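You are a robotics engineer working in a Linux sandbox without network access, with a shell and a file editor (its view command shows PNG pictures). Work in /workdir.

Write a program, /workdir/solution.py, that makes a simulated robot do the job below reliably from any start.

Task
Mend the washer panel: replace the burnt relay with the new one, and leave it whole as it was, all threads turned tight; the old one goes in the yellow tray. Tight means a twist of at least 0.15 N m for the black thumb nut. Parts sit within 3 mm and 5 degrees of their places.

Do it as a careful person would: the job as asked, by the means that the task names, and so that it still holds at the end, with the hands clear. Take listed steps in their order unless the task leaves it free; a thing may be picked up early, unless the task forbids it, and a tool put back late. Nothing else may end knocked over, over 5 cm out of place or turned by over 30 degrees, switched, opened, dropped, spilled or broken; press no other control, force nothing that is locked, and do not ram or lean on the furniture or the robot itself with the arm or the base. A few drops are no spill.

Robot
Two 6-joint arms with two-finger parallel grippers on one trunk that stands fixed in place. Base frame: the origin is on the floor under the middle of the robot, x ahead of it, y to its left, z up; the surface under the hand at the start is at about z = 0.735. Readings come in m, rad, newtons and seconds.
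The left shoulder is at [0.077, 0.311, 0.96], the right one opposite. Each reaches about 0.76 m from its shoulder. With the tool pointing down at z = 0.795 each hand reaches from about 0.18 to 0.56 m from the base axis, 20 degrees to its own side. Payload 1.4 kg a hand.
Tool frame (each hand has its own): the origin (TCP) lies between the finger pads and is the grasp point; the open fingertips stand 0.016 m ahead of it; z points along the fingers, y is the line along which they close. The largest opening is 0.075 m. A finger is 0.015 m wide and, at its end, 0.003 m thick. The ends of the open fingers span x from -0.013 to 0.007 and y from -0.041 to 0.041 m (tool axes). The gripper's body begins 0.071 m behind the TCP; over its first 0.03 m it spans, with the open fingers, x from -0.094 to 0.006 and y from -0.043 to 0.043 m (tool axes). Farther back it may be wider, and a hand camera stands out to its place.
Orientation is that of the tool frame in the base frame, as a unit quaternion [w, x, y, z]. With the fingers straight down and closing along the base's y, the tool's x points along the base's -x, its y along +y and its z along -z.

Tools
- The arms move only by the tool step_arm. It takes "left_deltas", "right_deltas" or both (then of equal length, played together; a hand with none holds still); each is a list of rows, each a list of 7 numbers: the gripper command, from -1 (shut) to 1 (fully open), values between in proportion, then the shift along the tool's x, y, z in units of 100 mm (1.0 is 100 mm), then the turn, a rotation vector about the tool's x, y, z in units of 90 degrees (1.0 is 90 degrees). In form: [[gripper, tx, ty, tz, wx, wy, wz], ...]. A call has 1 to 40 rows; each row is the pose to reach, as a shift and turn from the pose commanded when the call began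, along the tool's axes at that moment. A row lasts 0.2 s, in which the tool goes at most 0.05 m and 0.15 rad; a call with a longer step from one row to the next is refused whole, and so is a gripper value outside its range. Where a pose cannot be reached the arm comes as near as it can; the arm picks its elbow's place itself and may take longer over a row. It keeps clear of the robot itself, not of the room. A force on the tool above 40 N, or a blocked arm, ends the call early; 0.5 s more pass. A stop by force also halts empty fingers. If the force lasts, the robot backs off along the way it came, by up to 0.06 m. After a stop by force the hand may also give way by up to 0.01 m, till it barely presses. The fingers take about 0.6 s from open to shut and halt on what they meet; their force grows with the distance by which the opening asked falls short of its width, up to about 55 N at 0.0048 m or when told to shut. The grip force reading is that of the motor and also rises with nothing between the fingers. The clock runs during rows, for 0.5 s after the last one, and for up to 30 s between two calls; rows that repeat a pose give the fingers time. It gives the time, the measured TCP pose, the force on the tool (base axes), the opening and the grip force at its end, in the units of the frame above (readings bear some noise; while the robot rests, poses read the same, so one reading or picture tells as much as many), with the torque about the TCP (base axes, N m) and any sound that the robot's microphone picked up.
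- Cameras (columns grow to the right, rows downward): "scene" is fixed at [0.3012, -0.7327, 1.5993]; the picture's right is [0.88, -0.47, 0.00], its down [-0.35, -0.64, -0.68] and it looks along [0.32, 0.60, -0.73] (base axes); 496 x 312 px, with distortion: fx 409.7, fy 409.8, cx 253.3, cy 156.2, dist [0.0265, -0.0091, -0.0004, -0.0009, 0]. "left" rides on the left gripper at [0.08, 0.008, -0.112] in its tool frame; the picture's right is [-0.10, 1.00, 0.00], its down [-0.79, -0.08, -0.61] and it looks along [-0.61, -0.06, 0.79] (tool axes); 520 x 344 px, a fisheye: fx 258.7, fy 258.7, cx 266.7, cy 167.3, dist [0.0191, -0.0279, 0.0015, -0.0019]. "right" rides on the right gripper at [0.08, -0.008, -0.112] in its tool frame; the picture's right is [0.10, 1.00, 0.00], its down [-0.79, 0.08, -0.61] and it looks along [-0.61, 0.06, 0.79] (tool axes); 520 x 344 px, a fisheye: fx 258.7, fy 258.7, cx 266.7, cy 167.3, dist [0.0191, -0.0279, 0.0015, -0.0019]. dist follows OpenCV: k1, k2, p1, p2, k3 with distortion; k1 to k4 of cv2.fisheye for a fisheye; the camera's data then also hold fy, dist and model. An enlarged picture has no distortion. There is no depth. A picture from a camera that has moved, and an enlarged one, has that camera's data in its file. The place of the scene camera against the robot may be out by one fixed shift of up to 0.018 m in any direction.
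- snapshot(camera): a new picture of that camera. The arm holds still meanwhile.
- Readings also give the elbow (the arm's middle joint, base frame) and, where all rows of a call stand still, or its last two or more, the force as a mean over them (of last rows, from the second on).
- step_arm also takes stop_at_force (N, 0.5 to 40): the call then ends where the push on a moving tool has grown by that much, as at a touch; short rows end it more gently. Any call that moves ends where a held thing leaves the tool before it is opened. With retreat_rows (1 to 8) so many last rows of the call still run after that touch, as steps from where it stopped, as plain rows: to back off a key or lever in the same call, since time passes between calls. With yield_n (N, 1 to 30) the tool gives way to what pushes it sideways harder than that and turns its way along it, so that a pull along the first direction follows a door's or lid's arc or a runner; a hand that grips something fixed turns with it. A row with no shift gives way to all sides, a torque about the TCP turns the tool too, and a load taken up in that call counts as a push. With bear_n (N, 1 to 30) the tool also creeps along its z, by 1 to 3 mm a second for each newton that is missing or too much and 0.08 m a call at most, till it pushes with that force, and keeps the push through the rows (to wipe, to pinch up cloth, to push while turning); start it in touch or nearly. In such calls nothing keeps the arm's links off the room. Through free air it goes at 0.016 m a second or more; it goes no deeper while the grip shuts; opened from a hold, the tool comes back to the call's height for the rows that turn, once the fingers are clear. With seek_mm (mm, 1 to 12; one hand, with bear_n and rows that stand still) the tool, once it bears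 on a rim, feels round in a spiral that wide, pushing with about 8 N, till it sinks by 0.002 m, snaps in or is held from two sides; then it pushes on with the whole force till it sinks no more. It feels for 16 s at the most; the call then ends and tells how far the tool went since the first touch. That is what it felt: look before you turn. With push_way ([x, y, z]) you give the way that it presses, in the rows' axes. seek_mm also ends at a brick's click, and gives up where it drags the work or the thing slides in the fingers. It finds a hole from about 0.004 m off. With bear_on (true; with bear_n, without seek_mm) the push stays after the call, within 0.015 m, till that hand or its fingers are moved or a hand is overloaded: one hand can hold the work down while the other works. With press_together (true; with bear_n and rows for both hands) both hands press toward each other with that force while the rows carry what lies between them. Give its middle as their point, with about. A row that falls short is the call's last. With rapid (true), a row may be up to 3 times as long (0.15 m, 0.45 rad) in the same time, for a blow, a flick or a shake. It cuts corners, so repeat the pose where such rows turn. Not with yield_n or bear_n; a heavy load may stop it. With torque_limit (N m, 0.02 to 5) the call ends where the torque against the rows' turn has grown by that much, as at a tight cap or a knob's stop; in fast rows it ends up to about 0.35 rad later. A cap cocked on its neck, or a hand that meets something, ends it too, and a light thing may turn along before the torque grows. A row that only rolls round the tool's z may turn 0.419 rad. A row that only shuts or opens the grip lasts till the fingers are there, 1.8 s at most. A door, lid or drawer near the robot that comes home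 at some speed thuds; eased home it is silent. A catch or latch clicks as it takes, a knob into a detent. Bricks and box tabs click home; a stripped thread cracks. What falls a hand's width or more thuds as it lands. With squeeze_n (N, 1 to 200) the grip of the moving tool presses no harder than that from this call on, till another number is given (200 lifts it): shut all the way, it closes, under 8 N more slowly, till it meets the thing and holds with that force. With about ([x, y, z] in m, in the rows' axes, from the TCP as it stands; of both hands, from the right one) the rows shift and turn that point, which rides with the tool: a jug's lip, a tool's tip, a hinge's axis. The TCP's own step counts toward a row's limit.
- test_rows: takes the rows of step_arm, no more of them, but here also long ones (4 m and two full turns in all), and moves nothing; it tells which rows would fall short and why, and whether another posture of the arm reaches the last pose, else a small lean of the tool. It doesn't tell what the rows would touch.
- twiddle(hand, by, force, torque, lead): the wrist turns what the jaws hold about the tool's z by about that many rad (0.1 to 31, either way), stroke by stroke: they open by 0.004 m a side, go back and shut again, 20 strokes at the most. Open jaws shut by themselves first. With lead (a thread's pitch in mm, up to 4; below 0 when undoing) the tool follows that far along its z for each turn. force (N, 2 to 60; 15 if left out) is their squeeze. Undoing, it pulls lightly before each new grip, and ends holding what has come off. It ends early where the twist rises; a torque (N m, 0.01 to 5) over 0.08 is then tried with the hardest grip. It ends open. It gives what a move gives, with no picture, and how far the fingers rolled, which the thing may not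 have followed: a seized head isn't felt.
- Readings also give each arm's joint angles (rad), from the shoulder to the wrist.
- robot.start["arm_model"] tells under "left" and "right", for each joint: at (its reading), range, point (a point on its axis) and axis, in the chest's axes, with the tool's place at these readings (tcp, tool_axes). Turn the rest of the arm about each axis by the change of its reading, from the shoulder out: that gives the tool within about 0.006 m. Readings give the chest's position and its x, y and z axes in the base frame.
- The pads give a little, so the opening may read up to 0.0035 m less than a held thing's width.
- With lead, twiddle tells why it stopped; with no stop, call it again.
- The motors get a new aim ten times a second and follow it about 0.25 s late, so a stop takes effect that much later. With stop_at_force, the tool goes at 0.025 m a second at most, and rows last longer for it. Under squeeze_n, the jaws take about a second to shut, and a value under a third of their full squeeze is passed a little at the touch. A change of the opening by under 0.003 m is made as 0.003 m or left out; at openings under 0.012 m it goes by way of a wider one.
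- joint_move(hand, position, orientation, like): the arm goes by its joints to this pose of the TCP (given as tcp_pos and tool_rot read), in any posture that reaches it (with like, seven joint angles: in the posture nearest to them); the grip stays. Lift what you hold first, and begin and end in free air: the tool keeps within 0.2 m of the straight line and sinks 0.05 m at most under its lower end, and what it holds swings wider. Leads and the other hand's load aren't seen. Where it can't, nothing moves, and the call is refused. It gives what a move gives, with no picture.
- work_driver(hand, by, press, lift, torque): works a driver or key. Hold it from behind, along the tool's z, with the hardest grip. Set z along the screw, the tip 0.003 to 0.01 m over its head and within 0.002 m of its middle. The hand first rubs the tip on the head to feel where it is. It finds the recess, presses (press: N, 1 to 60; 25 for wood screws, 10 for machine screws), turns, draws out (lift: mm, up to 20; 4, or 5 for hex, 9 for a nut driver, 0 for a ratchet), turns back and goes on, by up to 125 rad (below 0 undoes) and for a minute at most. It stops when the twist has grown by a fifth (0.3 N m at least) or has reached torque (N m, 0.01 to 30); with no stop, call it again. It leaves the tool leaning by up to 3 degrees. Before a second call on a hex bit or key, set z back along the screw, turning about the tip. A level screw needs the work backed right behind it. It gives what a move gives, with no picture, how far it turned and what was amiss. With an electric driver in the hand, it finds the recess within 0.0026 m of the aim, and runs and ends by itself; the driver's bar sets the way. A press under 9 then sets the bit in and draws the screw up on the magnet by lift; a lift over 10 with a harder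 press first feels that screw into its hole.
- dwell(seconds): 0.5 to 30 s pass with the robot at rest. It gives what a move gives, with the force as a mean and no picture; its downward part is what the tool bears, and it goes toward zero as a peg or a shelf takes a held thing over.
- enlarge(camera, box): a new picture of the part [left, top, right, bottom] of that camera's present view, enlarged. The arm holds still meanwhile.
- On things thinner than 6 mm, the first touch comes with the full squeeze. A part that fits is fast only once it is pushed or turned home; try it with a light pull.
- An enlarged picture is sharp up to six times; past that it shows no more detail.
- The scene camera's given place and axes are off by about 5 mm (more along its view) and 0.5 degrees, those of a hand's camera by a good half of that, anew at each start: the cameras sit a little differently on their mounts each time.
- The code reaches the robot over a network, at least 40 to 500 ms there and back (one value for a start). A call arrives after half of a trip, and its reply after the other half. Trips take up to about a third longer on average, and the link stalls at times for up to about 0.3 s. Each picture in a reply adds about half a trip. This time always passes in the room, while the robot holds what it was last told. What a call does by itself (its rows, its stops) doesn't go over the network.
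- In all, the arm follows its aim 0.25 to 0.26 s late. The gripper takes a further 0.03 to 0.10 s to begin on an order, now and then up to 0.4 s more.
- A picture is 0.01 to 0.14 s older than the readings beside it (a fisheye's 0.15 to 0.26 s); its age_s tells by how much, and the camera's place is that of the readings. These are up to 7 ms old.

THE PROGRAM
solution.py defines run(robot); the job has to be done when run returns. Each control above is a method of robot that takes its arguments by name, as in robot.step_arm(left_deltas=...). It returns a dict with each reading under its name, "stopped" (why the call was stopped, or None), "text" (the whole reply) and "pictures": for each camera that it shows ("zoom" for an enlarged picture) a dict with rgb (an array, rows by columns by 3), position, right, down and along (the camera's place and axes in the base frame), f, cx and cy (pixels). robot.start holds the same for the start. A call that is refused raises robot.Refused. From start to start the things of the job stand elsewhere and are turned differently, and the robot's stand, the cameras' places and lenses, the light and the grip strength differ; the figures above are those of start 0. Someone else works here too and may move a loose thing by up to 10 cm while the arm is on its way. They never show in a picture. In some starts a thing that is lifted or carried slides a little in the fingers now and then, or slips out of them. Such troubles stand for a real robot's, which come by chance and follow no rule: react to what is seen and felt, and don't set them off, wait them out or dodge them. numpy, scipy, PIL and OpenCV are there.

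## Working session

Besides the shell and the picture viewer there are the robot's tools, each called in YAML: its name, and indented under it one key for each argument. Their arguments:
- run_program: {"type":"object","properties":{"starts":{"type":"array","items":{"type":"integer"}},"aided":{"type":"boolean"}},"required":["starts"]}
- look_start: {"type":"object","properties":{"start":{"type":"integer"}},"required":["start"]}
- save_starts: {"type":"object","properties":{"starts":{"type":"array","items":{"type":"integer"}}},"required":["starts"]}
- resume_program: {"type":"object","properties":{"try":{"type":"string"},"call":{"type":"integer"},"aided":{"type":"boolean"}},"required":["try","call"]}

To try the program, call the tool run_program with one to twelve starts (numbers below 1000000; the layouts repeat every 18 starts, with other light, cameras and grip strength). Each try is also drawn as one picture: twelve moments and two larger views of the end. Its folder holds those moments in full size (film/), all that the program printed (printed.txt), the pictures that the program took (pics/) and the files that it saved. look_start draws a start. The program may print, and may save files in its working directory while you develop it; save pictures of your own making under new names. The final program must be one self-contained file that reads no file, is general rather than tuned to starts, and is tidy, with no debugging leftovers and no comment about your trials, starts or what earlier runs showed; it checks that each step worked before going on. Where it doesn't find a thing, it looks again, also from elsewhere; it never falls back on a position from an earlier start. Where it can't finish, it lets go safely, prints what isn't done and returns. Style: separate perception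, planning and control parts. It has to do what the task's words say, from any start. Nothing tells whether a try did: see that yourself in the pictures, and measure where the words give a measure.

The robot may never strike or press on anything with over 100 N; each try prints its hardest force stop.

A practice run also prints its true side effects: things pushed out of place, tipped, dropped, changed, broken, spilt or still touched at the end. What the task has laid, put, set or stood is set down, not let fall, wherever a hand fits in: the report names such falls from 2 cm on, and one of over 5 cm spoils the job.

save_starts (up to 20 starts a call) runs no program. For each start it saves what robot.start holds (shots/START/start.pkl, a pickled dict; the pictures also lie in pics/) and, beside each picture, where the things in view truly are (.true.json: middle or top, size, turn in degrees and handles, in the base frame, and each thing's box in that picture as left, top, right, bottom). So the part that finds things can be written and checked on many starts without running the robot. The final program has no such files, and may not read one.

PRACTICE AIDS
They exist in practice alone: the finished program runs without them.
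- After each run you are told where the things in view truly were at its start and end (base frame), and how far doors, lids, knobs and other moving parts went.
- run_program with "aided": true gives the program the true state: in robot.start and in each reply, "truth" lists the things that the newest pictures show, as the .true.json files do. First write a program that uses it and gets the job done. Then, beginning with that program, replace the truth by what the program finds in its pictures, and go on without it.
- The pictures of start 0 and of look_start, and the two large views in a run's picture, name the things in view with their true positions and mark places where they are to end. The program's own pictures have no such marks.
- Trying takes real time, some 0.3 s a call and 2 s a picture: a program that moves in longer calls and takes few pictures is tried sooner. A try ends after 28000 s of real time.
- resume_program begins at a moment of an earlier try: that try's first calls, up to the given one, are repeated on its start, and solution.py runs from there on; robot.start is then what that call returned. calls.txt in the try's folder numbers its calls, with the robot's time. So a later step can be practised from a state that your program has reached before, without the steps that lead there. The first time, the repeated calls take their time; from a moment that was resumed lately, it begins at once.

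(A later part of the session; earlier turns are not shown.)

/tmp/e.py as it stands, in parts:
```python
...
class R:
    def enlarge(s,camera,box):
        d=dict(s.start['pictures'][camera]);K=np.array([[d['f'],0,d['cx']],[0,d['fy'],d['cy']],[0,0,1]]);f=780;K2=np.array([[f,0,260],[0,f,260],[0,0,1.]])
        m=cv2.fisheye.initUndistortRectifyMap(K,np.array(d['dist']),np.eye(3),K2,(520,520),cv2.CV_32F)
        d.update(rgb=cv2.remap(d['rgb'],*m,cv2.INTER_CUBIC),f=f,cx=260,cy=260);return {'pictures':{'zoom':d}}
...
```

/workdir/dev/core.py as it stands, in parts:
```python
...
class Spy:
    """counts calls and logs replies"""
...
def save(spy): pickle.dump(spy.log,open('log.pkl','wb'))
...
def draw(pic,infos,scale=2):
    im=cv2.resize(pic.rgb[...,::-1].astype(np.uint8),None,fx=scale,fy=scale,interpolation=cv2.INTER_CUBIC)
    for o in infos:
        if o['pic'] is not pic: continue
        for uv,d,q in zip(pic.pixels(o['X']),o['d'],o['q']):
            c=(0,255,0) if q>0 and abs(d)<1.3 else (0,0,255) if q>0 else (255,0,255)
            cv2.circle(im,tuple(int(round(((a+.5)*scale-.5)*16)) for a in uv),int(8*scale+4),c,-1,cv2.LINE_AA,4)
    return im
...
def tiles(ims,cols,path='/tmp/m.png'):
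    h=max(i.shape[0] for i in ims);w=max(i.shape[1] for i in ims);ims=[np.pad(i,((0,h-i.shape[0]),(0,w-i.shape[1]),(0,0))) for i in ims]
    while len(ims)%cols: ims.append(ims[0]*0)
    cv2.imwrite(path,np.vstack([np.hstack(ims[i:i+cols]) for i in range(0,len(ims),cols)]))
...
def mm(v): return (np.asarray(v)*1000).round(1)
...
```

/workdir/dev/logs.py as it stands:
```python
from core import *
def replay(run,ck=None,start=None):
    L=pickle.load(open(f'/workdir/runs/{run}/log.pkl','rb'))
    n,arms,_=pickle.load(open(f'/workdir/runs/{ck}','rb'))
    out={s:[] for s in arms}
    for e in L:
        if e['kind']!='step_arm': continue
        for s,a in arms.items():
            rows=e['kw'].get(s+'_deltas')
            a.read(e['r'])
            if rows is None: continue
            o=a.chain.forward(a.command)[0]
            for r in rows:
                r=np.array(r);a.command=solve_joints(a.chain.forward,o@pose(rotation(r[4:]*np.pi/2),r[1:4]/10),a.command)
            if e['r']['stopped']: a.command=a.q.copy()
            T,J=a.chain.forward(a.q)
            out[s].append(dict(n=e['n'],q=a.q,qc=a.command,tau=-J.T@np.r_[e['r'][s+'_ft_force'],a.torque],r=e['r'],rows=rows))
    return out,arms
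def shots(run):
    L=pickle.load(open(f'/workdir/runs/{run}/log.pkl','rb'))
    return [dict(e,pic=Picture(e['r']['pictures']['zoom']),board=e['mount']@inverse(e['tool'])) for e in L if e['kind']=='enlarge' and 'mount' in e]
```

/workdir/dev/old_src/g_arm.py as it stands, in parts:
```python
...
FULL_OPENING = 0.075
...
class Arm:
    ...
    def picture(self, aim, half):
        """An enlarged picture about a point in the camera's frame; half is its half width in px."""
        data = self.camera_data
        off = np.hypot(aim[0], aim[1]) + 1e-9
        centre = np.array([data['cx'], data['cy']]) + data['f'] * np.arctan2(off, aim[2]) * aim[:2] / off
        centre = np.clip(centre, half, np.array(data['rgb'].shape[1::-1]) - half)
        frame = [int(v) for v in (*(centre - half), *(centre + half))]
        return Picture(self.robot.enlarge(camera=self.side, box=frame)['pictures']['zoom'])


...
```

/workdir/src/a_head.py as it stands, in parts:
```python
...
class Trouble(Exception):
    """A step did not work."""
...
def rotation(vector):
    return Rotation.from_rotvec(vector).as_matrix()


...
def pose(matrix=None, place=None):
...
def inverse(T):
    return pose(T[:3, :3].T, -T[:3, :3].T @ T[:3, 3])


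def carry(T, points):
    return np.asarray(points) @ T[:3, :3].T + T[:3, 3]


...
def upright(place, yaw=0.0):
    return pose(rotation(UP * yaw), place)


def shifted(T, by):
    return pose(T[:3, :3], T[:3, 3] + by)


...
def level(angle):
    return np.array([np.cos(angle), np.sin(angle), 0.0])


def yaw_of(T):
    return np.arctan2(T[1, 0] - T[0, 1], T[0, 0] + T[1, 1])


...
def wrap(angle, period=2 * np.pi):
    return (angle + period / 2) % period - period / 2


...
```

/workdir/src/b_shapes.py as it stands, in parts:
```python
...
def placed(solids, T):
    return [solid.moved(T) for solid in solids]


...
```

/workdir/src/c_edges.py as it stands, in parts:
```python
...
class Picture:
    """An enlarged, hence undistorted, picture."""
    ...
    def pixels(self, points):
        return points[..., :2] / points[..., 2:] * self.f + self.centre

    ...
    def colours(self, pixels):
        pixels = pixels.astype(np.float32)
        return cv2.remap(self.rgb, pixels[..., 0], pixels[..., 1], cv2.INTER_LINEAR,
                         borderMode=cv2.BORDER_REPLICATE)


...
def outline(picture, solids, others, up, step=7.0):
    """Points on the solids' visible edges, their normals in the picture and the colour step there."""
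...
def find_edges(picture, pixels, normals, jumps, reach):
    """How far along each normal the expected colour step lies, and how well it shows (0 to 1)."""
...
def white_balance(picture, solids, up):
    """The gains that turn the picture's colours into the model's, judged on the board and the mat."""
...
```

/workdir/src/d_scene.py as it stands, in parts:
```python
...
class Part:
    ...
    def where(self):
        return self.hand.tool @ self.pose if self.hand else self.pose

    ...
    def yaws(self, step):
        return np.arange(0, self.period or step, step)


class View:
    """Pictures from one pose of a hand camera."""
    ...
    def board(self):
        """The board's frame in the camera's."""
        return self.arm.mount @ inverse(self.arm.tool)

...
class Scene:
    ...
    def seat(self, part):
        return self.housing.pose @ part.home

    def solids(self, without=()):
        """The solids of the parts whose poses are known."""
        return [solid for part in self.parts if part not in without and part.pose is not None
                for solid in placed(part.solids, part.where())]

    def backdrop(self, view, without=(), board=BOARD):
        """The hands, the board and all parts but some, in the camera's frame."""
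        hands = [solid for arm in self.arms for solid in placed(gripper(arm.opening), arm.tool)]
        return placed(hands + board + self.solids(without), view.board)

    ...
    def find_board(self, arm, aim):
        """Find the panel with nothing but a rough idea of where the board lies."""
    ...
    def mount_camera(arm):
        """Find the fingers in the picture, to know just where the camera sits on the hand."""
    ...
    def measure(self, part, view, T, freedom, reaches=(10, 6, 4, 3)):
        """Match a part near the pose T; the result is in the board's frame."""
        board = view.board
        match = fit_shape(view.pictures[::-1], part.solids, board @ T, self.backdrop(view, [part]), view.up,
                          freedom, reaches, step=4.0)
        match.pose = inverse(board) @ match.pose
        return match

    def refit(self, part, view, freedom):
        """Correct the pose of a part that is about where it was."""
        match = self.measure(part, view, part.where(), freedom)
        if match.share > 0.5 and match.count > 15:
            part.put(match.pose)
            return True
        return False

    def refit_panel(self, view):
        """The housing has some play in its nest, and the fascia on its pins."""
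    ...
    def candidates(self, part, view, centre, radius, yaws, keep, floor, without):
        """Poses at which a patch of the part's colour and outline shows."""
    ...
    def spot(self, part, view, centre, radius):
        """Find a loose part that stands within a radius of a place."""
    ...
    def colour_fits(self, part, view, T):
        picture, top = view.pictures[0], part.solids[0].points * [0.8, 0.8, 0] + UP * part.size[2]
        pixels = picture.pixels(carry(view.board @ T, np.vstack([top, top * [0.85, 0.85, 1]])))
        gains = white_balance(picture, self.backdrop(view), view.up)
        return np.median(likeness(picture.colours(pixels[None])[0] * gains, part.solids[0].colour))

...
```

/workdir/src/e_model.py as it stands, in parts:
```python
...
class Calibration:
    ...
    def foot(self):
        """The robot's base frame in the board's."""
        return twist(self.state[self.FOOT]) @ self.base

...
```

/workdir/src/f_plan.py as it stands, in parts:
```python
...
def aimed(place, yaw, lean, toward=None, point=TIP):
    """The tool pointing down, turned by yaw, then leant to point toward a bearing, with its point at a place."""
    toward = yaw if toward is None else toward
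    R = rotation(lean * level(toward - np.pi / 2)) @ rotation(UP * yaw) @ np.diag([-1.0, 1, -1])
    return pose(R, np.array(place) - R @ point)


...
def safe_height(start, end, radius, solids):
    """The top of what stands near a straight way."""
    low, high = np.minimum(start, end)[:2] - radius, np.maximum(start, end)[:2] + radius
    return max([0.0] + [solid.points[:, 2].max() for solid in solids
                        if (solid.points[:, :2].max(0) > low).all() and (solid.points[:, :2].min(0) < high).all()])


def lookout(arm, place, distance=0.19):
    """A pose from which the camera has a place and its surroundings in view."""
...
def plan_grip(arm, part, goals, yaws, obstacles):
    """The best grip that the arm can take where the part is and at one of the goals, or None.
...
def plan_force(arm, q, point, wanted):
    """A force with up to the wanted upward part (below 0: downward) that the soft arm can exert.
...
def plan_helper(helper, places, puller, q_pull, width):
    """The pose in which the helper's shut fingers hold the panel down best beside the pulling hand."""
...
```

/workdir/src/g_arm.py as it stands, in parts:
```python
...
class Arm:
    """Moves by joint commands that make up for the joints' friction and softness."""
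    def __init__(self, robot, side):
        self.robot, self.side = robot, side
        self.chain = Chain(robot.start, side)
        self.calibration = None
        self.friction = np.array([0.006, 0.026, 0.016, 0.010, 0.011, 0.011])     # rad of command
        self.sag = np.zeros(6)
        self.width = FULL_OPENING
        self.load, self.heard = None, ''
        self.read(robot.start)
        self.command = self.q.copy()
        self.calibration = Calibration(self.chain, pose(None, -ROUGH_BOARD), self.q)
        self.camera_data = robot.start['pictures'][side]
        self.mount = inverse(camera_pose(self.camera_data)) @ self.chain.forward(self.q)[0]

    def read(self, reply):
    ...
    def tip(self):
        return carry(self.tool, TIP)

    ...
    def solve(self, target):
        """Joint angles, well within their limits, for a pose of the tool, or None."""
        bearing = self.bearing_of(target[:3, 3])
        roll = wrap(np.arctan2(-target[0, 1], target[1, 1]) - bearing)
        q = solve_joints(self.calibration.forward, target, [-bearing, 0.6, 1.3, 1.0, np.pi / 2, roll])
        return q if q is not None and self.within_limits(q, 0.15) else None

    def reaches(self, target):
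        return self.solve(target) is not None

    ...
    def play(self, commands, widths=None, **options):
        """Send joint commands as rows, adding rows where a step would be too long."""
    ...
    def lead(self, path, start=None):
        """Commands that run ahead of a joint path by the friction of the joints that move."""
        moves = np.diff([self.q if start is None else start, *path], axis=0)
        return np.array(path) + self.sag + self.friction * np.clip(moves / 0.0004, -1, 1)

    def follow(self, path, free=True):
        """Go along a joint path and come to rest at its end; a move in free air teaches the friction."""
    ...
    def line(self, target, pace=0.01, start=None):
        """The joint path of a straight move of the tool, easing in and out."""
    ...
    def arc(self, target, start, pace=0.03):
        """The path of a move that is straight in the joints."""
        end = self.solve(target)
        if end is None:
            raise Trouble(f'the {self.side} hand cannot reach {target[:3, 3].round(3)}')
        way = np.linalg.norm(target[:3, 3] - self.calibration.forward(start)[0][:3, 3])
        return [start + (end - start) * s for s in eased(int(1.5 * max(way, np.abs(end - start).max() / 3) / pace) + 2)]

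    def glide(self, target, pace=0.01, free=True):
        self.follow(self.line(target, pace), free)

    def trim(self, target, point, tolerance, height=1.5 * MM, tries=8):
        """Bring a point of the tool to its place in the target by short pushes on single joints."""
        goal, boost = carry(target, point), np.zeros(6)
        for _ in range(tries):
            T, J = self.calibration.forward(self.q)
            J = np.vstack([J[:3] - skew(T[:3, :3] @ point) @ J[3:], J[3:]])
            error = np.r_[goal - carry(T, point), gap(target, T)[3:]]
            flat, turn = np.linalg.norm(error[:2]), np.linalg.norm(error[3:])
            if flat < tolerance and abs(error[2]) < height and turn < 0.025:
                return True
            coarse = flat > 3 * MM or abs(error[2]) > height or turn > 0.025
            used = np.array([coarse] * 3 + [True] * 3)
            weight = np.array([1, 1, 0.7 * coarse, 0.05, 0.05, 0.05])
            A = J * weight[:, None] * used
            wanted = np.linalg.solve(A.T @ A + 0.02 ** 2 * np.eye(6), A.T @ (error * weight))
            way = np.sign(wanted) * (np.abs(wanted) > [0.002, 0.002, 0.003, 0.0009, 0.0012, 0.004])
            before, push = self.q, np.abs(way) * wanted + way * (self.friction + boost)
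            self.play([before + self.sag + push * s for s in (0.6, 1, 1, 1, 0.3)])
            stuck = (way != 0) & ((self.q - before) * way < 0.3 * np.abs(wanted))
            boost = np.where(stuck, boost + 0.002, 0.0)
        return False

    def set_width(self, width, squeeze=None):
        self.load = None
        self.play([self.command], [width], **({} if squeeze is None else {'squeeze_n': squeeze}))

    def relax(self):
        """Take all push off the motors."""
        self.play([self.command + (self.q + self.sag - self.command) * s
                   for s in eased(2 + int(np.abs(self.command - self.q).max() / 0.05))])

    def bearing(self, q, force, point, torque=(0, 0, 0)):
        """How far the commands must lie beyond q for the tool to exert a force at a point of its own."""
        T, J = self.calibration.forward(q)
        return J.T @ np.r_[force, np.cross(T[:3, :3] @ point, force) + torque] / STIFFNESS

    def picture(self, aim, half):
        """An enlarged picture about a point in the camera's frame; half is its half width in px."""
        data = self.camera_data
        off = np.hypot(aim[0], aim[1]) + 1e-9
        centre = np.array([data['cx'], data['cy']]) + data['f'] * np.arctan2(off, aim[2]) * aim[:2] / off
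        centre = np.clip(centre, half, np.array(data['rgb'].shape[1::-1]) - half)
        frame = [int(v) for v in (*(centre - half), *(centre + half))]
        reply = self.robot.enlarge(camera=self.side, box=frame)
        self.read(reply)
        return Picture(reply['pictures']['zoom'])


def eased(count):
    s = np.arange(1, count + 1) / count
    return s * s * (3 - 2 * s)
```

```bash
cd /workdir
sed -i 's/roll = wrap(np.arctan2(-target\[0, 1\], target\[1, 1\]) - bearing)/roll = wrap(bearing - np.arctan2(-target[0, 1], target[1, 1]))/' src/g_arm.py
cat > src/h_work.py <<'E'
# ======================================================================================
# Control: skills
# ======================================================================================

HELD = np.array([3 * MM, 0.5 * MM, 2 * MM, 0.01, 0.02, 0.01])      # how a part may lie in the fingers
PITCH, THREAD = 1 * MM, 6 * MM


class Hands:
    """What the two hands can do with the parts."""

    def __init__(self, robot):
        self.left, self.right = Arm(robot, 'left'), Arm(robot, 'right')
        self.scene = Scene([self.left, self.right])
        self.resting = []

    def other(self, arm):
        return self.left if arm is self.right else self.right

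    def held_by(self, arm):
        return next((part for part in self.scene.parts if part.hand is arm), None)

    # ---- getting about

    def travel(self, arm, target, alone=True):
        """Go up, across and down, no higher than what stands on the way asks for."""
        if alone:
            self.rest(self.other(arm))
        if arm in self.resting:
            self.resting.remove(arm)
        part = self.held_by(arm)
        lowest = TIP if part is None else part.pose[:3, 3]
        start, end = carry(arm.tool, lowest), carry(target, lowest)
        radius = 0.045 if part is None else 0.025 + part.size[1] / 2 * (part.size[1] > FULL_OPENING) + 0.015
        height = safe_height(start, end, radius, BOARD + self.scene.solids([part])) + 0.02
        if np.linalg.norm((end - start)[:2]) < 0.012 and np.linalg.norm(gap(target, arm.tool)[3:]) < 0.2:
            height = 0.0
        path = arm.line(shifted(arm.tool, UP * (height - start[2])), 0.015) if start[2] < height - 3 * MM else []
        above = shifted(target, UP * (height - end[2])) if end[2] < height - 3 * MM else target
        try:
            path += arm.line(above, 0.03, path[-1] if path else None)
        except Trouble:
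            path += arm.arc(above, path[-1] if path else arm.q)
        arm.follow(path if above is target else path + arm.line(target, 0.015, path[-1]))

    def rest(self, arm):
        if arm not in self.resting:
            place = carry(arm.calibration.foot(), arm.chain.points[0] * [0, 1.1, 0] + [0.3, 0, 0])
            self.travel(arm, aimed([place[0], place[1], 0.17], 0, 10 * DEG), alone=False)
            self.resting.append(arm)

    def rise(self, arm, height):
        arm.glide(shifted(arm.tool, UP * height), free=False)

    # ---- finding

    def survey(self):
        """Find the board with each hand's camera."""
        for arm, side in ((self.left, 1), (self.right, -1)):
            for x, y in ((0, 0.08), (0, 0), (0.06, 0.08), (-0.06, 0.08), (0, 0.2), (0, -0.08)):
                place = np.array([x, side * y, 0.02])
                target = lookout(arm, place)
                if target is not None:
                    self.travel(arm, target)
                    self.scene.mount_camera(arm)
                    if self.scene.find_board(arm, place):
                        break
            else:
                raise Trouble('the panel was not found')

    def find(self, arm, part, place, radius=0.13):
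        """Look for a part about a place, then round about it and with the other hand."""
        ring = [(0, 0), (-0.1, 0), (0.08, 0), (0, 0.14), (0, -0.14), (-0.12, 0.14), (-0.12, -0.14), (-0.2, 0)]
        for looker, (dx, dy) in itertools.product((arm, self.other(arm)), ring):
            aim = np.array([place[0] + dx, place[1] + dy, 0.01])
            target = lookout(looker, aim, 0.15)
            if target is not None and self.held_by(looker) is None:
                self.travel(looker, target)
                if self.scene.spot(part, self.scene.look(looker, aim, (165,)), aim, radius):
                    return
        raise Trouble(f'the {part.name} was not found')

    def sight(self, arm, part):
        """Look closely at a part below the hand; True if it is there."""
        scene, centre = self.scene, part.pose[:3, 3] + UP * part.size[2] / 2
        view = scene.look(arm, centre, (165,) if part is scene.fascia else (150, 70))
        if not part.fitted:
            return scene.spot(part, view, centre, 0.03)
        scene.refit_panel(view)
        return view.placed

    # ---- taking and setting down

    def reach_for(self, arm, part, goals, yaws=None):
        """Bring the open fingers round a part; the grip, or None if none leads to a goal."""
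        for _ in range(6):
            obstacles = BOARD + self.scene.solids([part, self.scene.tray])
            grip = plan_grip(arm, part, goals(), yaws, obstacles)
            if grip is None:
                return None
            before = part.pose
            arm.width = grip.opening
            self.travel(arm, shifted(before @ grip.tool, UP * (part.size[2] - part.hold + 0.028)))
            if not self.sight(arm, part):
                if not part.fitted:
                    self.find(arm, part, before[:3, 3])
            elif np.linalg.norm(gap(part.pose, before) * [1, 1, 1, 0, 0, 0.06]) < 0.012:
                target = part.pose @ grip.tool
                if np.linalg.norm(gap(part.pose, before)[:3]) > 3 * MM:
                    arm.glide(shifted(target, UP * (part.size[2] - part.hold + 0.012)))
                arm.glide(target)
                arm.trim(target, TIP, 1.2 * MM, tries=4)
                return grip
        raise Trouble(f'the {part.name} could not be approached')

    def close(self, arm, part, grip):
        """Shut the fingers on a part; True if they hold it."""
        arm.set_width(0, part.squeeze)
        if not grip.width - 0.0045 < arm.opening < grip.width + 0.003:
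            arm.set_width(grip.opening)
            self.rise(arm, 0.03)
            return False
        seen, meant = inverse(arm.tool) @ part.pose, inverse(grip.tool)
        part.pose = pose(rotation(gap(seen, meant)[3:] * [0, 1, 0]) @ meant[:3, :3], seen[:3, 3] * [1, 0, 1])
        part.hand, arm.load = arm, arm.opening
        return True

    def let_go(self, arm, part, T=None):
        """Open the fingers and draw them off; the part is left upright, or at T."""
        here = part.where()
        arm.relax()
        arm.set_width(min(FULL_OPENING, arm.opening + 0.016))
        part.hand = None
        part.pose = upright(here[:3, 3], yaw_of(here)) if T is None else T
        self.rise(arm, part.size[2] - part.hold + 0.018)

    def set_down(self, arm, part, goals):
        """Stand a held part at the first of some poses where nothing is in the way."""
        for goal in goals[:4]:
            target = goal @ inverse(part.pose)
            if not arm.reaches(target):
                continue
            self.travel(arm, shifted(target, UP * 0.012))
            path = arm.line(shifted(target, -UP * 3 * MM), 0.006)
            push = arm.lead(path)[-1] + arm.bearing(path[-1], -2.5 * UP, TIP)
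            arm.play([*arm.lead(path), push, push, push])
            if part.where()[2, 3] < goal[2, 3] + 0.008:
                here = part.where()
                return self.let_go(arm, part, upright([here[0, 3], here[1, 3], goal[2, 3]], yaw_of(here)))
        raise Trouble(f'no place to set the {part.name} down')

    # ---- pulling off

    def hold_down(self, helper, places, puller, width):
        target = plan_helper(helper, places, puller, puller.q, width)
        side = np.sign(carry(target, TIP)[1] - puller.tip[1])
        helper.width = 0.0
        self.travel(helper, shifted(target, [0, 0.04 * side, 0.04]), alone=False)
        helper.glide(shifted(target, UP * 0.014))
        self.scene.look(helper, carry(target, TIP), (150,))
        helper.trim(shifted(target, UP * 0.008), TIP, 2 * MM, 3 * MM, 3)
        helper.glide(shifted(target, -UP * 3 * MM), 0.005, free=False)
        q = helper.q
        push = helper.bearing(q, plan_force(helper, q, TIP, -MOST_FORCE), TIP)
        helper.play([q + helper.sag + push * s for s in np.linspace(0.1, 1, 12)])
        if abs(gap(target, helper.tool)[2]) > 0.009:
            self.release_hold(helper, side)
            raise Trouble('the panel is not held down')
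        return side

    def release_hold(self, helper, side):
        helper.relax()
        self.rise(helper, 0.02)
        helper.glide(shifted(helper.tool, [-0.01, 0.05 * side, 0.02]), 0.02)

    def pull(self, arm):
        """Pull harder and harder till the held part pops off."""
        q, start, arm.heard = arm.q, arm.tip[2], ''
        last = start
        for wanted in (6, 10, 13, 16, *range(18, 38, 2)):
            command = q + arm.sag + arm.bearing(q, plan_force(arm, q, TIP, wanted), TIP)
            arm.play([command] * 2)
            if arm.heard or arm.tip[2] > last + 5 * MM:
                break
            last = arm.tip[2]
        if 'pop' in arm.heard:
            arm.relax()
            return True
        arm.play([command + (q + arm.sag - command) * s for s in eased(10)])
        return False

    def pull_off(self, arm, part, grip, places):
        helper = self.other(arm)
        side = self.hold_down(helper, places, arm, grip.opening)
        try:
            done = self.close(arm, part, grip) and self.pull(arm)
        finally:
            self.release_hold(helper, side)
        if done:
            part.fitted = False
        elif part.hand:
            self.let_go(arm, part, self.scene.seat(part))
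        return done

    # ---- fitting

    def check_hold(self, arm, part):
        """Look at the seat and at how the part lies in the fingers."""
        scene = self.scene
        view = scene.look(arm, part.where()[:3, 3], (150,) if part is scene.fascia else (150, 60))
        if part is not scene.fascia:
            scene.refit_panel(view)
        return scene.refit(part, view, HELD)

    def watch(self, arm, part):
        """The fascia hides the housing from the hand that holds it, so the other hand looks."""
        watcher, side = self.other(arm), 1 if arm is self.right else -1
        if watcher in self.resting:
            self.travel(watcher, aimed([-0.075, 0.175 * side, 0.11], -0.35 * side, 15 * DEG), alone=False)
        view = self.scene.look(watcher, np.array([0, 0.06 * side, 0.035]), (130,))
        self.scene.refit_panel(view)
        return view.placed and self.scene.refit(part, view, [1 * MM, 3 * MM, 1 * MM, 0.01, 0.003, 0.003])

    def line_up(self, arm, part, goal, height, tolerance):
        """Hold a part exactly over its seat."""
        def target(above):
            return shifted(goal(), UP * (above - goal()[2, 3])) @ inverse(part.pose)

        look = self.watch if part is self.scene.fascia else self.check_hold
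        self.check_hold(arm, part)
        if look == self.watch:
            look(arm, part)
        arm.glide(target(height + 3 * MM), 0.006)
        for _ in range(3):
            look(arm, part)
            miss = gap(target(height + 3 * MM), arm.tool)
            offset = np.linalg.norm((goal()[:3, 3] - part.where()[:3, 3])[:2])
            if offset < tolerance and abs(miss[5]) * part.size[1] / 2 < tolerance and abs(miss[2]) < 2 * MM:
                return
            arm.trim(target(height + 3 * MM), part.pose[:3, 3], 0.6 * tolerance, spin=tolerance / part.size[1])

    def lower(self, arm, part, goal, depth):
        """Let a part down into its seat till it is no higher than depth, wriggling where it catches."""
        stalls = 0
        while part.where()[2, 3] > depth + 1.2 * MM:
            before = part.where()[2, 3]
            target = shifted(goal, UP * (max(before - 0.007, depth - 1.5 * MM) - goal[2, 3])) @ inverse(part.pose)
            path = arm.line(target, 0.004)
            commands = list(arm.lead(path))
            if stalls:
                for k in range(12):
                    force = 0.9 * stalls * min(1, k / 3, (11 - k) / 2) * level(k * 1.05) - 2 * UP
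                    commands.append(commands[len(path) - 1] + arm.bearing(path[-1], force, part.pose[:3, 3]))
            arm.play(commands + commands[-1:])
            stalls = stalls + 1 if before - part.where()[2, 3] < 1.5 * MM else 0
            if stalls > 3:
                return False
        return True

    def push_home(self, arm, part):
        """Push harder and harder till the part clicks."""
        q, point = arm.q, part.pose[:3, 3]
        for wanted in range(6, 37, 3):
            if 'click' in arm.heard:
                break
            arm.play([q + arm.sag + arm.bearing(q, plan_force(arm, q, point, -wanted), point)] * 2)
        arm.relax()
        return 'click' in arm.heard

    def insert(self, arm, part, turn, mouth, depth):
        """Bring a held part, turned by so much from its home, through the mouth of its seat."""
        def goal():
            return self.scene.seat(part) @ upright([0, 0, 0], turn)

        hover = 0.066 if part is self.scene.fascia else max(mouth + 0.012, 0.045 * (part is self.scene.hood))
        self.travel(arm, shifted(goal(), UP * (hover - goal()[2, 3])) @ inverse(part.pose))
        for dx, dy in ((0, 0), (0, 0), (1, 0), (-1, 0), (0, 1), (0, -1)):
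            def tried():
                return shifted(goal(), np.array([dx, dy, 0]) * 1.5 * MM)

            self.line_up(arm, part, tried, mouth, 0.7 * MM)
            arm.heard = ''
            if self.lower(arm, part, tried(), depth):
                return
            arm.relax()
            arm.glide(shifted(goal(), UP * (mouth + 0.01 - goal()[2, 3])) @ inverse(part.pose), free=False)
        raise Trouble(f'the {part.name} does not go into its seat')


E
python3 - <<'E'
s=open('/workdir/src/g_arm.py').read()
s=s.replace("def trim(self, target, point, tolerance, height=1.5 * MM, tries=8):","def trim(self, target, point, tolerance, height=1.5 * MM, tries=6, spin=0.025):")
s=s.replace("if flat < tolerance and abs(error[2]) < height and turn < 0.025:","if flat < tolerance and abs(error[2]) < height and turn < 0.025 and abs(error[5]) < spin:")
s=s.replace("[0.002, 0.002, 0.003, 0.0009, 0.0012, 0.004])","[0.002, 0.002, 0.003, 0.0009, 0.0012, spin / 3])")
open('/workdir/src/g_arm.py','w').write(s)
E
cat >> dev/core.py <<'E'
# ---------------- instrumentation
import functools
VERB=[1]
def _wrap(cls,name,post):
    f=getattr(cls,name);static=isinstance(cls.__dict__[name],staticmethod)
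    def g(*a,**k):
        st=post(None,a,k,True)
        r=f(*a,**k);post((r,st),a,k,False);return r
    setattr(cls,name,staticmethod(g) if static else g)
SPY=[None]
def _adopt(r,a,k,pre):
    v,m=a
    if pre: return v.arm.tool
    print(f'  [{SPY[0].n if SPY[0] else 0}] look {v.arm.side[0]} n={m.count} s={m.share:.2f}',mm(gap(v.arm.tool,r[1])) if r[0] else 'LOST')
_wrap(Scene,'adopt',_adopt)
def _refit(r,a,k,pre):
    sc,p,v=a[:3]
    if pre: return p.where()
    m=LASTM[0]
    if p.hand or VERB[0]>1 or not r[0] or np.abs(gap(p.where(),r[1])[:2]).max()>0.0006: print(f'     refit {p.name} n={m.count} s={m.share:.2f}',mm(gap(p.where(),r[1])),'at',mm(p.where()[:3,3]))
LASTM=[None]
def _measure(r,a,k,pre):
    if not pre:
        LASTM[0]=r[0]
_wrap(Scene,'measure',_measure);_wrap(Scene,'refit',_refit)
TN={'fascia':'white fascia','knob':'programme knob','left nut':'black thumb nut','right nut':'black thumb nut','hood':'amber splash hood','burnt relay':'burnt relay','new relay':'new relay','tray':'yellow tray','housing':'control panel housing'}
def true_pose(name,near=None):
    for e in SPY[0].log[::-1]:
        T=e['r'].get('truth')
        if T:
            b=[t for t in T if t['name']=='panel kit board'];c=[t for t in T if t['name']==TN[name]]
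            if b and c:
                B=inverse(upright([*b[0]['centre'][:2],0.735],(b[0]['yaw']+90)*DEG))
                L=[(mm(carry(B,t['centre'])-UP*t['size'][2]/2).round().tolist(),wrap(t['yaw']+90,360),t.get('tilt')) for t in c]
                return min(L,key=lambda l:np.linalg.norm(np.array(l[0])-mm(near))) if near is not None else L
            return None
def _spot(r,a,k,pre):
    if not pre:
        p=a[1];print(f'     spot {p.name}',r[0],(mm(p.pose[:3,3]),round(yaw_of(p.pose)/DEG)) if r[0] else '','true',true_pose(p.name,a[3]) if SPY[0] else '')
_wrap(Scene,'spot',_spot)
def _mount(r,a,k,pre):
    if pre: return a[0].mount
    print('  mount',a[0].side,r[0],mm(gap(inverse(r[1])@a[0].mount,np.eye(4))))
_wrap(Scene,'mount_camera',_mount)
def _trim(r,a,k,pre):
    if pre: return SPY[0].n,carry(a[1],a[2])-carry(a[0].tool,a[2])
    if SPY[0].n>r[1][0]: print('     trim',r[0],SPY[0].n-r[1][0],mm(r[1][1]),'->',mm(carry(a[1],a[2])-carry(a[0].tool,a[2])),mm(gap(a[1],a[0].tool)[3:]).round())
_wrap(Arm,'trim',_trim)
TRACE=[0]
def _play(r,a,k,pre):
    if not pre and TRACE[0]:
        arm=a[0];print(f'      [{SPY[0].n}] {arm.side[0]} tip',mm(arm.tip),'F',arm.force,'tq',arm.torque,'lag',mm(arm.command-arm.q).round(),'o',arm.opening)
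_wrap(Arm,'play',_play)
def traced(cls,name):
    def post(r,a,k,pre): TRACE[0]+=1 if pre else -1
    _wrap(cls,name,post)
def overlay(pic,solids,others,up,scale=1):
    X,n,j=outline(pic,solids,others,up,5)
    if not len(X): return draw(pic,[],scale)
    d,q=find_edges(pic,pic.pixels(X),n,j,4)
    return draw(pic,[dict(pic=pic,X=X,d=d,q=q)],scale)
def dump(H,name):
    spy=SPY[0]
    for a in(H.left,H.right): a.robot=None
    pickle.dump((spy.n,H),open(f'ck_{name}.pkl','wb'))
    for a in(H.left,H.right): a.robot=spy
    print(f'== checkpoint {name} call {spy.n} t={spy.log[-1]["r"]["time_s"] if spy.log else 0}',flush=True)
def attach(robot,H,n):
    spy=SPY[0]=Spy(robot,n)
    for a in(H.left,H.right): a.robot=spy;spy.arms[a.side]=a
    return spy
def load(robot,path):
    n,H=pickle.load(open('/workdir/runs/'+path,'rb'));attach(robot,H,n);return H
E
python3 /tmp/p1.py 2>&1 | grep -v look | head -30
```

```text
--- 0.53 -0.065
knob yaw 15 lean 15 to 15 tip [  0. -66.  52.] [0.35 0.94 1.15 0.79 1.59 0.08] pull [-5.8  0.  36. ] push [  5.8  -0.  -36. ]
   helper yaw 1 lean 29 to -66 tip [ 6. 16. 45.] [  8.9  -6.4 -27.4]
burnt relay yaw 0 lean 20 to 0 tip [ 0. 82. 29.] [0.56 1.15 0.85 0.85 1.75 0.53] pull [-10.7   3.   34.8] push [ 10.7  -3.  -34.8]
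   helper yaw 13 lean 22 to 56 tip [ 8.  -3.  38.7] [ 10.8   2.5 -34.8]
left nut yaw -27 lean 20 to -27 tip [  0. 122.  52.] 75
right nut yaw 14 lean 15 to 14 tip [   0. -122.   52.] 75
fascia left yaw -90 lean 36 to -90 tip [-0. 15. 29.]
fascia right yaw 90 lean 15 to 90 tip [ 0.  0. 29.]
--- 0.53 -0.015
knob yaw 30 lean 15 to 30 tip [  0. -66.  52.] [ 0.44  1.04  0.97  0.88  1.55 -0.09] pull [-8.5  0.  35.5] push [  8.5  -0.  -35.5]
   helper yaw 5 lean 29 to -62 tip [ 6. 16. 45.] [ 10.3  -6.4 -30.4]
burnt relay yaw 0 lean 15 to 0 tip [ 0. 82. 29.] [0.46 1.11 0.91 0.88 1.69 0.45] pull [-8.5  0.  35.5] push [  8.5  -0.  -35.5]
   helper yaw -8 lean 22 to 61 tip [ 8.  -3.  38.7] [ 11.7   6.8 -33.8]
left nut yaw -22 lean 15 to -22 tip [  0. 122.  52.] 75
right nut yaw 19 lean 15 to 19 tip [   0. -122.   52.] 75
fascia left yaw -90 lean 25 to -90 tip [-0. 30. 29.]
fascia right yaw 90 lean 20 to 90 tip [ -0. -15.  29.]
--- 0.53 0.085
knob yaw 30 lean 25 to 30 tip [  0. -66.  52.] [0.6  1.07 0.93 0.7  1.6  0.07] pull [-11.2  -7.6  33.9] push [ 11.2   7.6 -33.9]
   helper yaw 16 lean 22 to -53 tip [ 6. 16. 45.] [ 10.9  -2.1 -34.6]
burnt relay yaw 0 lean 15 to 0 tip [ 0. 82. 29.] [0.28 0.93 1.27 0.69 1.64 0.27] pull [-5.8  0.  36. ] push [  5.8  -0.  -36. ]
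   helper yaw 2 lean 29 to 39 tip [ 8.  -3.  38.7] [  8.1   6.5 -25.9]
left nut yaw -11 lean 15 to -11 tip [  0. 122.  52.] 75
right nut yaw 29 lean 30 to 29 tip [   0. -122.   52.] 75
fascia left yaw -90 lean 15 to -90 tip [ 0.  0. 29.]
fascia right yaw 90 lean 36 to 90 tip [ -0. -30.  29.]
--- 0.48 -0.015
knob yaw 30 lean 15 to 30 tip [  0. -66.  52.] [ 0.48  0.83  1.35  0.7   1.56 -0.04] pull [-5.8  0.  36. ] push [  5.8  -0.  -36. ]
   helper yaw 2 lean 29 to -65 tip [ 6. 16. 45.] [ 11.2  -7.7 -33.9]
```

```bash
cd /workdir; cat > solution.py <<'E'
import sys;sys.path.insert(0,'/workdir/dev')
from core import *
traced(Hands,'lower');traced(Hands,'push_home')
def run(robot):
  n,arms,old=pickle.load(open('/workdir/runs/022_start9/ck_new.pkl','rb'))
  H=Hands.__new__(Hands);H.left,H.right=arms['left'],arms['right'];H.resting=[];H.scene=sc=Scene([H.left,H.right])
  for a in arms.values(): a.sag=np.zeros(6);a.load=None;a.heard='';print(a.friction)
  spy=attach(robot,H,n);L,R=H.left,H.right
  for p,at in((sc.knob,(-62,-35,9)),(sc.right_nut,(-132,-173,0)),(sc.left_nut,(-135,142,0)),(sc.fascia,(-200,-4,0)),(sc.hood,(-127,84,0)),(sc.old_relay,(-125,25,0))):
    p.fitted=False;p.pose=upright(np.array(at)*MM)
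  try:
    p=sc.new_relay
    H.find(L,p,np.array([0,.23,0]))
    g=H.reach_for(L,p,lambda:[sc.seat(p)],[0]);print(H.close(L,p,g),L.opening,mm(p.pose[:3,3]))
    dump(H,'relay_held')
    H.insert(L,p,0,0.0245,0.0225);print(true_pose(p.name))
    dump(H,'relay_in')
    print(H.push_home(L,p),true_pose(p.name));H.let_go(L,p,sc.seat(p));p.fitted=True
    H.sight(L,p);print(true_pose(p.name))
    dump(H,'relay_done')
    p=sc.hood
    g=H.reach_for(L,p,lambda:[sc.seat(p)],[0]);print(H.close(L,p,g),L.opening,mm(p.pose[:3,3]))
    H.insert(L,p,0,0.0245,0.017);H.let_go(L,p,sc.seat(p));p.fitted=True
    H.sight(L,p);print(true_pose(p.name))
    dump(H,'hood_done')
    p=sc.fascia
    g=H.reach_for(R,p,lambda:[sc.seat(p)],[90*DEG]);print(H.close(R,p,g),R.opening,mm(p.pose[:3,3]))
    dump(H,'fascia_held')
    H.insert(R,p,0,0.036,0.021);H.let_go(R,p,sc.seat(p));p.fitted=True
    H.sight(R,p);print(true_pose(p.name))
    dump(H,'fascia_done')
  finally: save(spy)
E
```

```text
(no output)
```

resume_program:
  try: "022_start9"
  call: 420
  aided: true

```text
start 9: the program crashed; ended at 974 s after 3 calls; force stops 0; side effects: none; picture: runs/023_start9/film.png
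truly, at the start (base frame, m): white fascia middle [0.48, -0.015, 0.768], turned -90.0 degrees; new relay middle [0.43, 0.197, 0.752], turned -21.0 degrees; black thumb nut middle [0.48, 0.107, 0.787], turned -90.0 degrees; black thumb nut middle [0.48, -0.137, 0.787], turned -90.0 degrees; programme knob middle [0.48, -0.081, 0.789], turned -90.0 degrees; scrap top [0.48, -0.27, 0.748], turned -90.0 degrees; yellow tray middle [0.48, -0.27, 0.755], turned -90.0 degrees; control panel housing middle [0.48, -0.015, 0.768], turned -90.0 degrees; panel kit board middle [0.48, -0.015, 0.743], turned -90.0 degrees; blue t-shirt middle [0.526, 0.467, 0.781], its own corners (two of the hem, then the upper outer ends) [[0.569, 0.565, 0.737], [0.55, 0.533, 0.736], [0.486, 0.564, 0.766], [0.5, 0.563, 0.739]], the middle of its top edge [0.505, 0.408, 0.814], 12% lying open; yellow towel middle [0.509, -0.487, 0.759], its own corners [[0.527, -0.403, 0.738], [0.583, -0.493, 0.74], [0.541, -0.637, 0.748], [0.532, -0.422, 0.775]], 24% lying open
truly, at the end (base frame, m): amber splash hood middle [0.353, 0.069, 0.746], turned -90.0 degrees; white fascia middle [0.28, -0.019, 0.747], turned -90.0 degrees; new relay middle [0.43, 0.197, 0.752], turned -21.0 degrees; black thumb nut middle [0.345, 0.127, 0.742], turned 122.0 degrees; black thumb nut middle [0.348, -0.188, 0.742], turned 97.0 degrees; programme knob middle [0.418, -0.05, 0.753], turned -91.0 degrees; burnt relay middle [0.355, 0.01, 0.743], turned -90.0 degrees; scrap top [0.48, -0.27, 0.748], turned -90.0 degrees; yellow tray middle [0.48, -0.27, 0.755], turned -90.0 degrees; control panel housing middle [0.481, -0.015, 0.768], turned -90.0 degrees; panel kit board middle [0.48, -0.015, 0.743], turned -90.0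 degrees; blue t-shirt middle [0.526, 0.467, 0.781], its own corners (two of the hem, then the upper outer ends) [[0.569, 0.565, 0.737], [0.55, 0.533, 0.736], [0.486, 0.564, 0.766], [0.5, 0.563, 0.739]], the middle of its top edge [0.505, 0.408, 0.814], 12% lying open; yellow towel middle [0.509, -0.487, 0.759], its own corners [[0.527, -0.403, 0.738], [0.583, -0.493, 0.74], [0.541, -0.637, 0.748], [0.532, -0.422, 0.775]], 24% lying open
[0.0071 0.0249 0.0131 0.0121 0.0145 0.0114]
[0.007  0.025  0.0162 0.0138 0.0105 0.0123]
Traceback (most recent call last):
  File "solution.py", line 13, in run
    H.find(L,p,np.array([0,.23,0]))
    ~~~~~~^^^^^^^^^^^^^^^^^^^^^^^^^
  File "/workdir/src/h_work.py", line 79, in find
    if self.scene.spot(part, self.scene.look(looker, aim, (165,)), aim, radius):
                             ~~~~~~~~~~~~~~~^^^^^^^^^^^^^^^^^^^^^
  File "/workdir/src/d_scene.py", line 85, in look
    view = View(arm, [arm.picture(aim, half) for half in halves])
                      ~~~~~~~~~~~^^^^^^^^^^^
  File "/workdir/src/g_arm.py", line 180, in picture
    self.read(reply)
    ~~~~~~~~~^^^^^^^
  File "/workdir/src/g_arm.py", line 27, in read
    q = np.array(reply[f'{self.side}_joint angles'])[JOINTS]
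                 ~~~~~^^^^^^^^^^^^^^^^^^^^^^^^^^^^^
KeyError: 'left_joint angles'
```

```bash
cd /workdir; python3 - <<'E'
s=open('src/g_arm.py').read()
s=s.replace('''        reply = self.robot.enlarge(camera=self.side, box=frame)
        self.read(reply)
        return Picture(reply['pictures']['zoom'])''','''        return Picture(self.robot.enlarge(camera=self.side, box=frame)['pictures']['zoom'])''')
s=s.replace("            self.read(reply)\n            if reply['stopped']:","            self.read(reply)\n            self.partner.read(reply)\n            if reply['stopped']:")
s=s.replace("        self.calibration = None\n","        self.calibration = self.partner = None\n")
open('src/g_arm.py','w').write(s)
s=open('src/h_work.py').read()
s=s.replace('''    def other(self, arm):
        return self.left if arm is self.right else self.right

''','').replace("self.other(arm)","arm.partner").replace("        self.scene = Scene(","        self.left.partner, self.right.partner = self.right, self.left\n        self.scene = Scene(")
open('src/h_work.py','w').write(s)
s=open('solution.py').read()
s=s.replace("L,R=H.left,H.right\n","L,R=H.left,H.right;L.partner=R;R.partner=L\n")
open('solution.py','w').write(s)
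E
```

```text
(no output)
```

resume_program:
  try: "022_start9"
  call: 420
  aided: true

```text
start 9: the program crashed; ended at 1114 s after 65 calls; force stops 0; side effects: none; picture: runs/024_start9/film.png
truly, at the start (base frame, m): white fascia middle [0.48, -0.015, 0.768], turned -90.0 degrees; new relay middle [0.43, 0.197, 0.752], turned -21.0 degrees; black thumb nut middle [0.48, 0.107, 0.787], turned -90.0 degrees; black thumb nut middle [0.48, -0.137, 0.787], turned -90.0 degrees; programme knob middle [0.48, -0.081, 0.789], turned -90.0 degrees; scrap top [0.48, -0.27, 0.748], turned -90.0 degrees; yellow tray middle [0.48, -0.27, 0.755], turned -90.0 degrees; control panel housing middle [0.48, -0.015, 0.768], turned -90.0 degrees; panel kit board middle [0.48, -0.015, 0.743], turned -90.0 degrees; blue t-shirt middle [0.526, 0.467, 0.781], its own corners (two of the hem, then the upper outer ends) [[0.569, 0.565, 0.737], [0.55, 0.533, 0.736], [0.486, 0.564, 0.766], [0.5, 0.563, 0.739]], the middle of its top edge [0.505, 0.408, 0.814], 12% lying open; yellow towel middle [0.509, -0.487, 0.759], its own corners [[0.527, -0.403, 0.738], [0.583, -0.493, 0.74], [0.541, -0.637, 0.748], [0.532, -0.422, 0.775]], 24% lying open
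truly, at the end (base frame, m): amber splash hood middle [0.353, 0.069, 0.746], turned -90.0 degrees; white fascia middle [0.28, -0.019, 0.747], turned -90.0 degrees; new relay middle [0.43, 0.197, 0.752], turned -21.0 degrees; black thumb nut middle [0.345, 0.127, 0.742], turned 122.0 degrees; black thumb nut middle [0.348, -0.188, 0.742], turned 97.0 degrees; programme knob middle [0.418, -0.05, 0.753], turned -91.0 degrees; burnt relay middle [0.355, 0.01, 0.743], turned -90.0 degrees; scrap top [0.48, -0.27, 0.748], turned -90.0 degrees; yellow tray middle [0.48, -0.27, 0.755], turned -90.0 degrees; control panel housing middle [0.481, -0.015, 0.768], turned -90.0 degrees; panel kit board middle [0.48, -0.015, 0.743], turned -90.0 degrees; blue t-shirt middle [0.526, 0.467, 0.781], its own corners (two of the hem, then the upper outer ends) [[0.569, 0.565, 0.737], [0.55, 0.533, 0.736], [0.486, 0.564, 0.766], [0.5, 0.563, 0.739]], the middle of its top edge [0.505, 0.408, 0.814], 12% lying open; yellow towel middle [0.509, -0.487, 0.759], its own corners [[0.527, -0.403, 0.738], [0.583, -0.493, 0.74], [0.541, -0.637, 0.748], [0.532, -0.422, 0.775]], 24% lying open
  0.9  0.2  0.9 -1.2  4.8]
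     spot new relay False  true ([-50.0, 212.0, 8.0], 69.0, 0)
  [456] look l n=139 s=0.96 [-0.5  0.3 -0.3 -0.6  0.4  1.1]
     spot new relay False  true ([-50.0, 212.0, 8.0], 69.0, 0)
  [458] look l n=254 s=0.94 [ 0.1 -0.3  0.6 -0.3 -0.4  0.7]
     spot new relay True (array([-50.2, 211.6,   9. ]), 68) true ([-50.0, 212.0, 8.0], 69.0, 0)
  [461] look l n=546 s=0.86 [ 0.4 -1.4  1.6 -6.  -2.6 -2.4]
     spot new relay False  true ([-50.0, 212.0, 8.0], 69.0, 0)
  [463] look l n=312 s=0.96 [-0.7  1.3  0.2  2.1 -1.5  6. ]
     spot new relay False  true ([-50.0, 212.0, 8.0], 69.0, 0)
  [465] look l n=143 s=0.97 [-0.4  0.1 -0.1 -1.4 -0.8  0. ]
     spot new relay False  true ([-50.0, 212.0, 8.0], 69.0, 0)
  [467] look l n=250 s=0.93 [-0.  -0.4  0.4 -0.4 -0.3 -0.9]
     spot new relay True (array([-50.1, 211.7,   9. ]), 68) true ([-50.0, 212.0, 8.0], 69.0, 0)
  [470] look l n=549 s=0.87 [ 0.5 -1.   1.5 -6.3 -2.9 -2.2]
     spot new relay False  true ([-50.0, 212.0, 8.0], 69.0, 0)
  [472] look l n=311 s=0.96 [-0.7  0.8  0.2  0.8 -0.8  4.5]
     spot new relay False  true ([-50.0, 212.0, 8.0], 69.0, 0)
  [474] look l n=138 s=0.97 [-0.3  0.   0.  -1.2 -1.1 -0.6]
     spot new relay False  true ([-50.0, 212.0, 8.0], 69.0, 0)
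  [476] look l n=253 s=0.93 [-0.2 -0.2  0.2  0.9  0.2 -0.8]
     spot new relay True (array([-50.1, 211.8,   9. ]), 68) true ([-50.0, 212.0, 8.0], 69.0, 0)
  [479] look l n=573 s=0.88 [ 0.3 -1.   1.5 -4.2 -1.5 -1.3]
     spot new relay False  true ([-50.0, 212.0, 8.0], 69.0, 0)
  [481] look l n=314 s=0.96 [-0.8  0.4  0.2  1.  -0.6  1.4]
     spot new relay False  true ([-50.0, 212.0, 8.0], 69.0, 0)
  [483] look l n=143 s=0.96 [-0.1  0.3 -0.  -1.  -1.3  2.2]
     spot new relay False  true ([-50.0, 212.0, 8.0], 69.0, 0)
  [485] look l n=254 s=0.93 [-0.1 -0.3  0.2  1.1  0.2 -1.1]
     spot new relay True (array([-50.1, 211.7,   9. ]), 68) true ([-50.0, 212.0, 8.0], 69.0, 0)
Traceback (most recent call last):
  File "solution.py", line 14, in run
    g=H.reach_for(L,p,lambda:[sc.seat(p)],[0]);print(H.close(L,p,g),L.opening,mm(p.pose[:3,3]))
  File "/workdir/src/h_work.py", line 112, in reach_for
    raise Trouble(f'the {part.name} could not be approached')
core.Trouble: the new relay could not be approached
```

```bash
cd /workdir; cat >> dev/core.py <<'E'
def _look(r,a,k,pre):
    if not pre and SPY[0]:
        sc,arm=a[0],a[1]
        SPY[0].log[-1]['scene']=dict(n=len(r[0].pictures),aim=a[2],tools={x.side:(x.tool,x.opening,x.mount) for x in sc.arms},parts={p.name:(p.pose,p.hand.side if p.hand else None,p.fitted) for p in sc.parts})
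_wrap(Scene,'look',_look)
class Still:
    def __init__(s,side,tool,opening,mount): s.side,s.tool,s.opening,s.mount=side,tool,opening,mount
def views(run):
    """(call, scene, view, log entry) for each look of a run"""
    L=pickle.load(open(f'/workdir/runs/{run}/log.pkl','rb'));out={}
    for i,e in enumerate(L):
        if 'scene' in e:
            d=e['scene'];arms={k:Still(k,*v) for k,v in d['tools'].items()};sc=Scene(list(arms.values()))
            for p in sc.parts: p.pose,h,p.fitted=d['parts'][p.name];p.hand=arms.get(h)
            out[e['n']]=sc,View(arms[e['kw']['camera']],[Picture(x['r']['pictures']['zoom']) for x in L[i+1-d['n']:i+1]]),e
    return out
E
cat > /tmp/f1.py <<'E'
import sys;sys.path.insert(0,'/workdir/dev')
from logs import *
sh={e['n']:e for e in shots('024_start9')}
ims=[]
for n in(478,481,483,485):
    e=sh[n];a=Still('left',e['tool'],e['opening'],e['mount']);sc=Scene([a]);sc.fascia.fitted=False
    for p in sc.parts[1:]: p.pose=None
    v=View(a,[e['pic']]);p=sc.new_relay;pic=e['pic']
    g=white_balance(pic,sc.backdrop(v),v.up);T=upright([-.05,.212,.009],69*DEG)
    print(n,'gain',g,'colour',pic.colours(pic.pixels(carry(v.board@T,np.array([[[.006,.008,.017],[-.006,-.008,.017]]]))))[0]*g,sc.colour_fits(p,v,T))
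    C=sc.candidates(p,v,np.array([-.05,.212,0]),.05,p.yaws(7.5*DEG),4,.009,[p]);print([(mm(c[:3,3]),round(yaw_of(c)/DEG)) for c in C])
    for c in C[:1]:
        m=sc.measure(p,v,c,[.004,.004,.0005,.002,.002,.15],(8,6,4,3));print(m.count,m.share,mm(m.pose[:3,3]))
    ims.append(overlay(pic,placed(p.solids,v.board@T),sc.backdrop(v,[p]),v.up))
tiles(ims,4)
E
python3 /tmp/f1.py
```

```text
478 gain [1.0972 1.0878 1.1396] colour [[79.7468 53.9715 55.6177]
 [88.8114 59.279  61.4582]] 0.6722093626899803
[(array([-53.2, 208.8,   9. ]), 158)]
22 0.4230769230769231 [-54.5 210.7   9. ]
481 gain [1.0603 1.0537 1.0936] colour [[142.7893 121.5689 125.7663]
 [159.0138 137.0141 142.2704]] 0.03734633539995273
[(array([-64., 216.,   9.]), 75), (array([-91.6, 250.8,   9. ]), 165)]
7 0.35 [-63.4 218.7   9. ]
483 gain [1.087  1.0715 1.1035] colour [[119.9728 104.9399 115.1068]
 [129.2544 102.4202 110.1584]] 0.15549753795305482
[(array([-64. , 214.8,   9. ]), 75), (array([-96.4, 175.2,   9. ]), 37), (array([-96.4, 196.8,   9. ]), 142), (array([-96.4, 214.8,   9. ]), 142)]
9 0.6923076923076923 [-64.4 215.2   9. ]
485 gain [0.9146 0.9151 0.9633] colour [[ 83.6301  58.9322  59.7218]
 [120.8227  97.4545 103.5489]] 0.3638234056543047
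[(array([-50.8, 212.4,   9. ]), 75)]
24 0.5853658536585366 [-50.  211.8   9. ]
```

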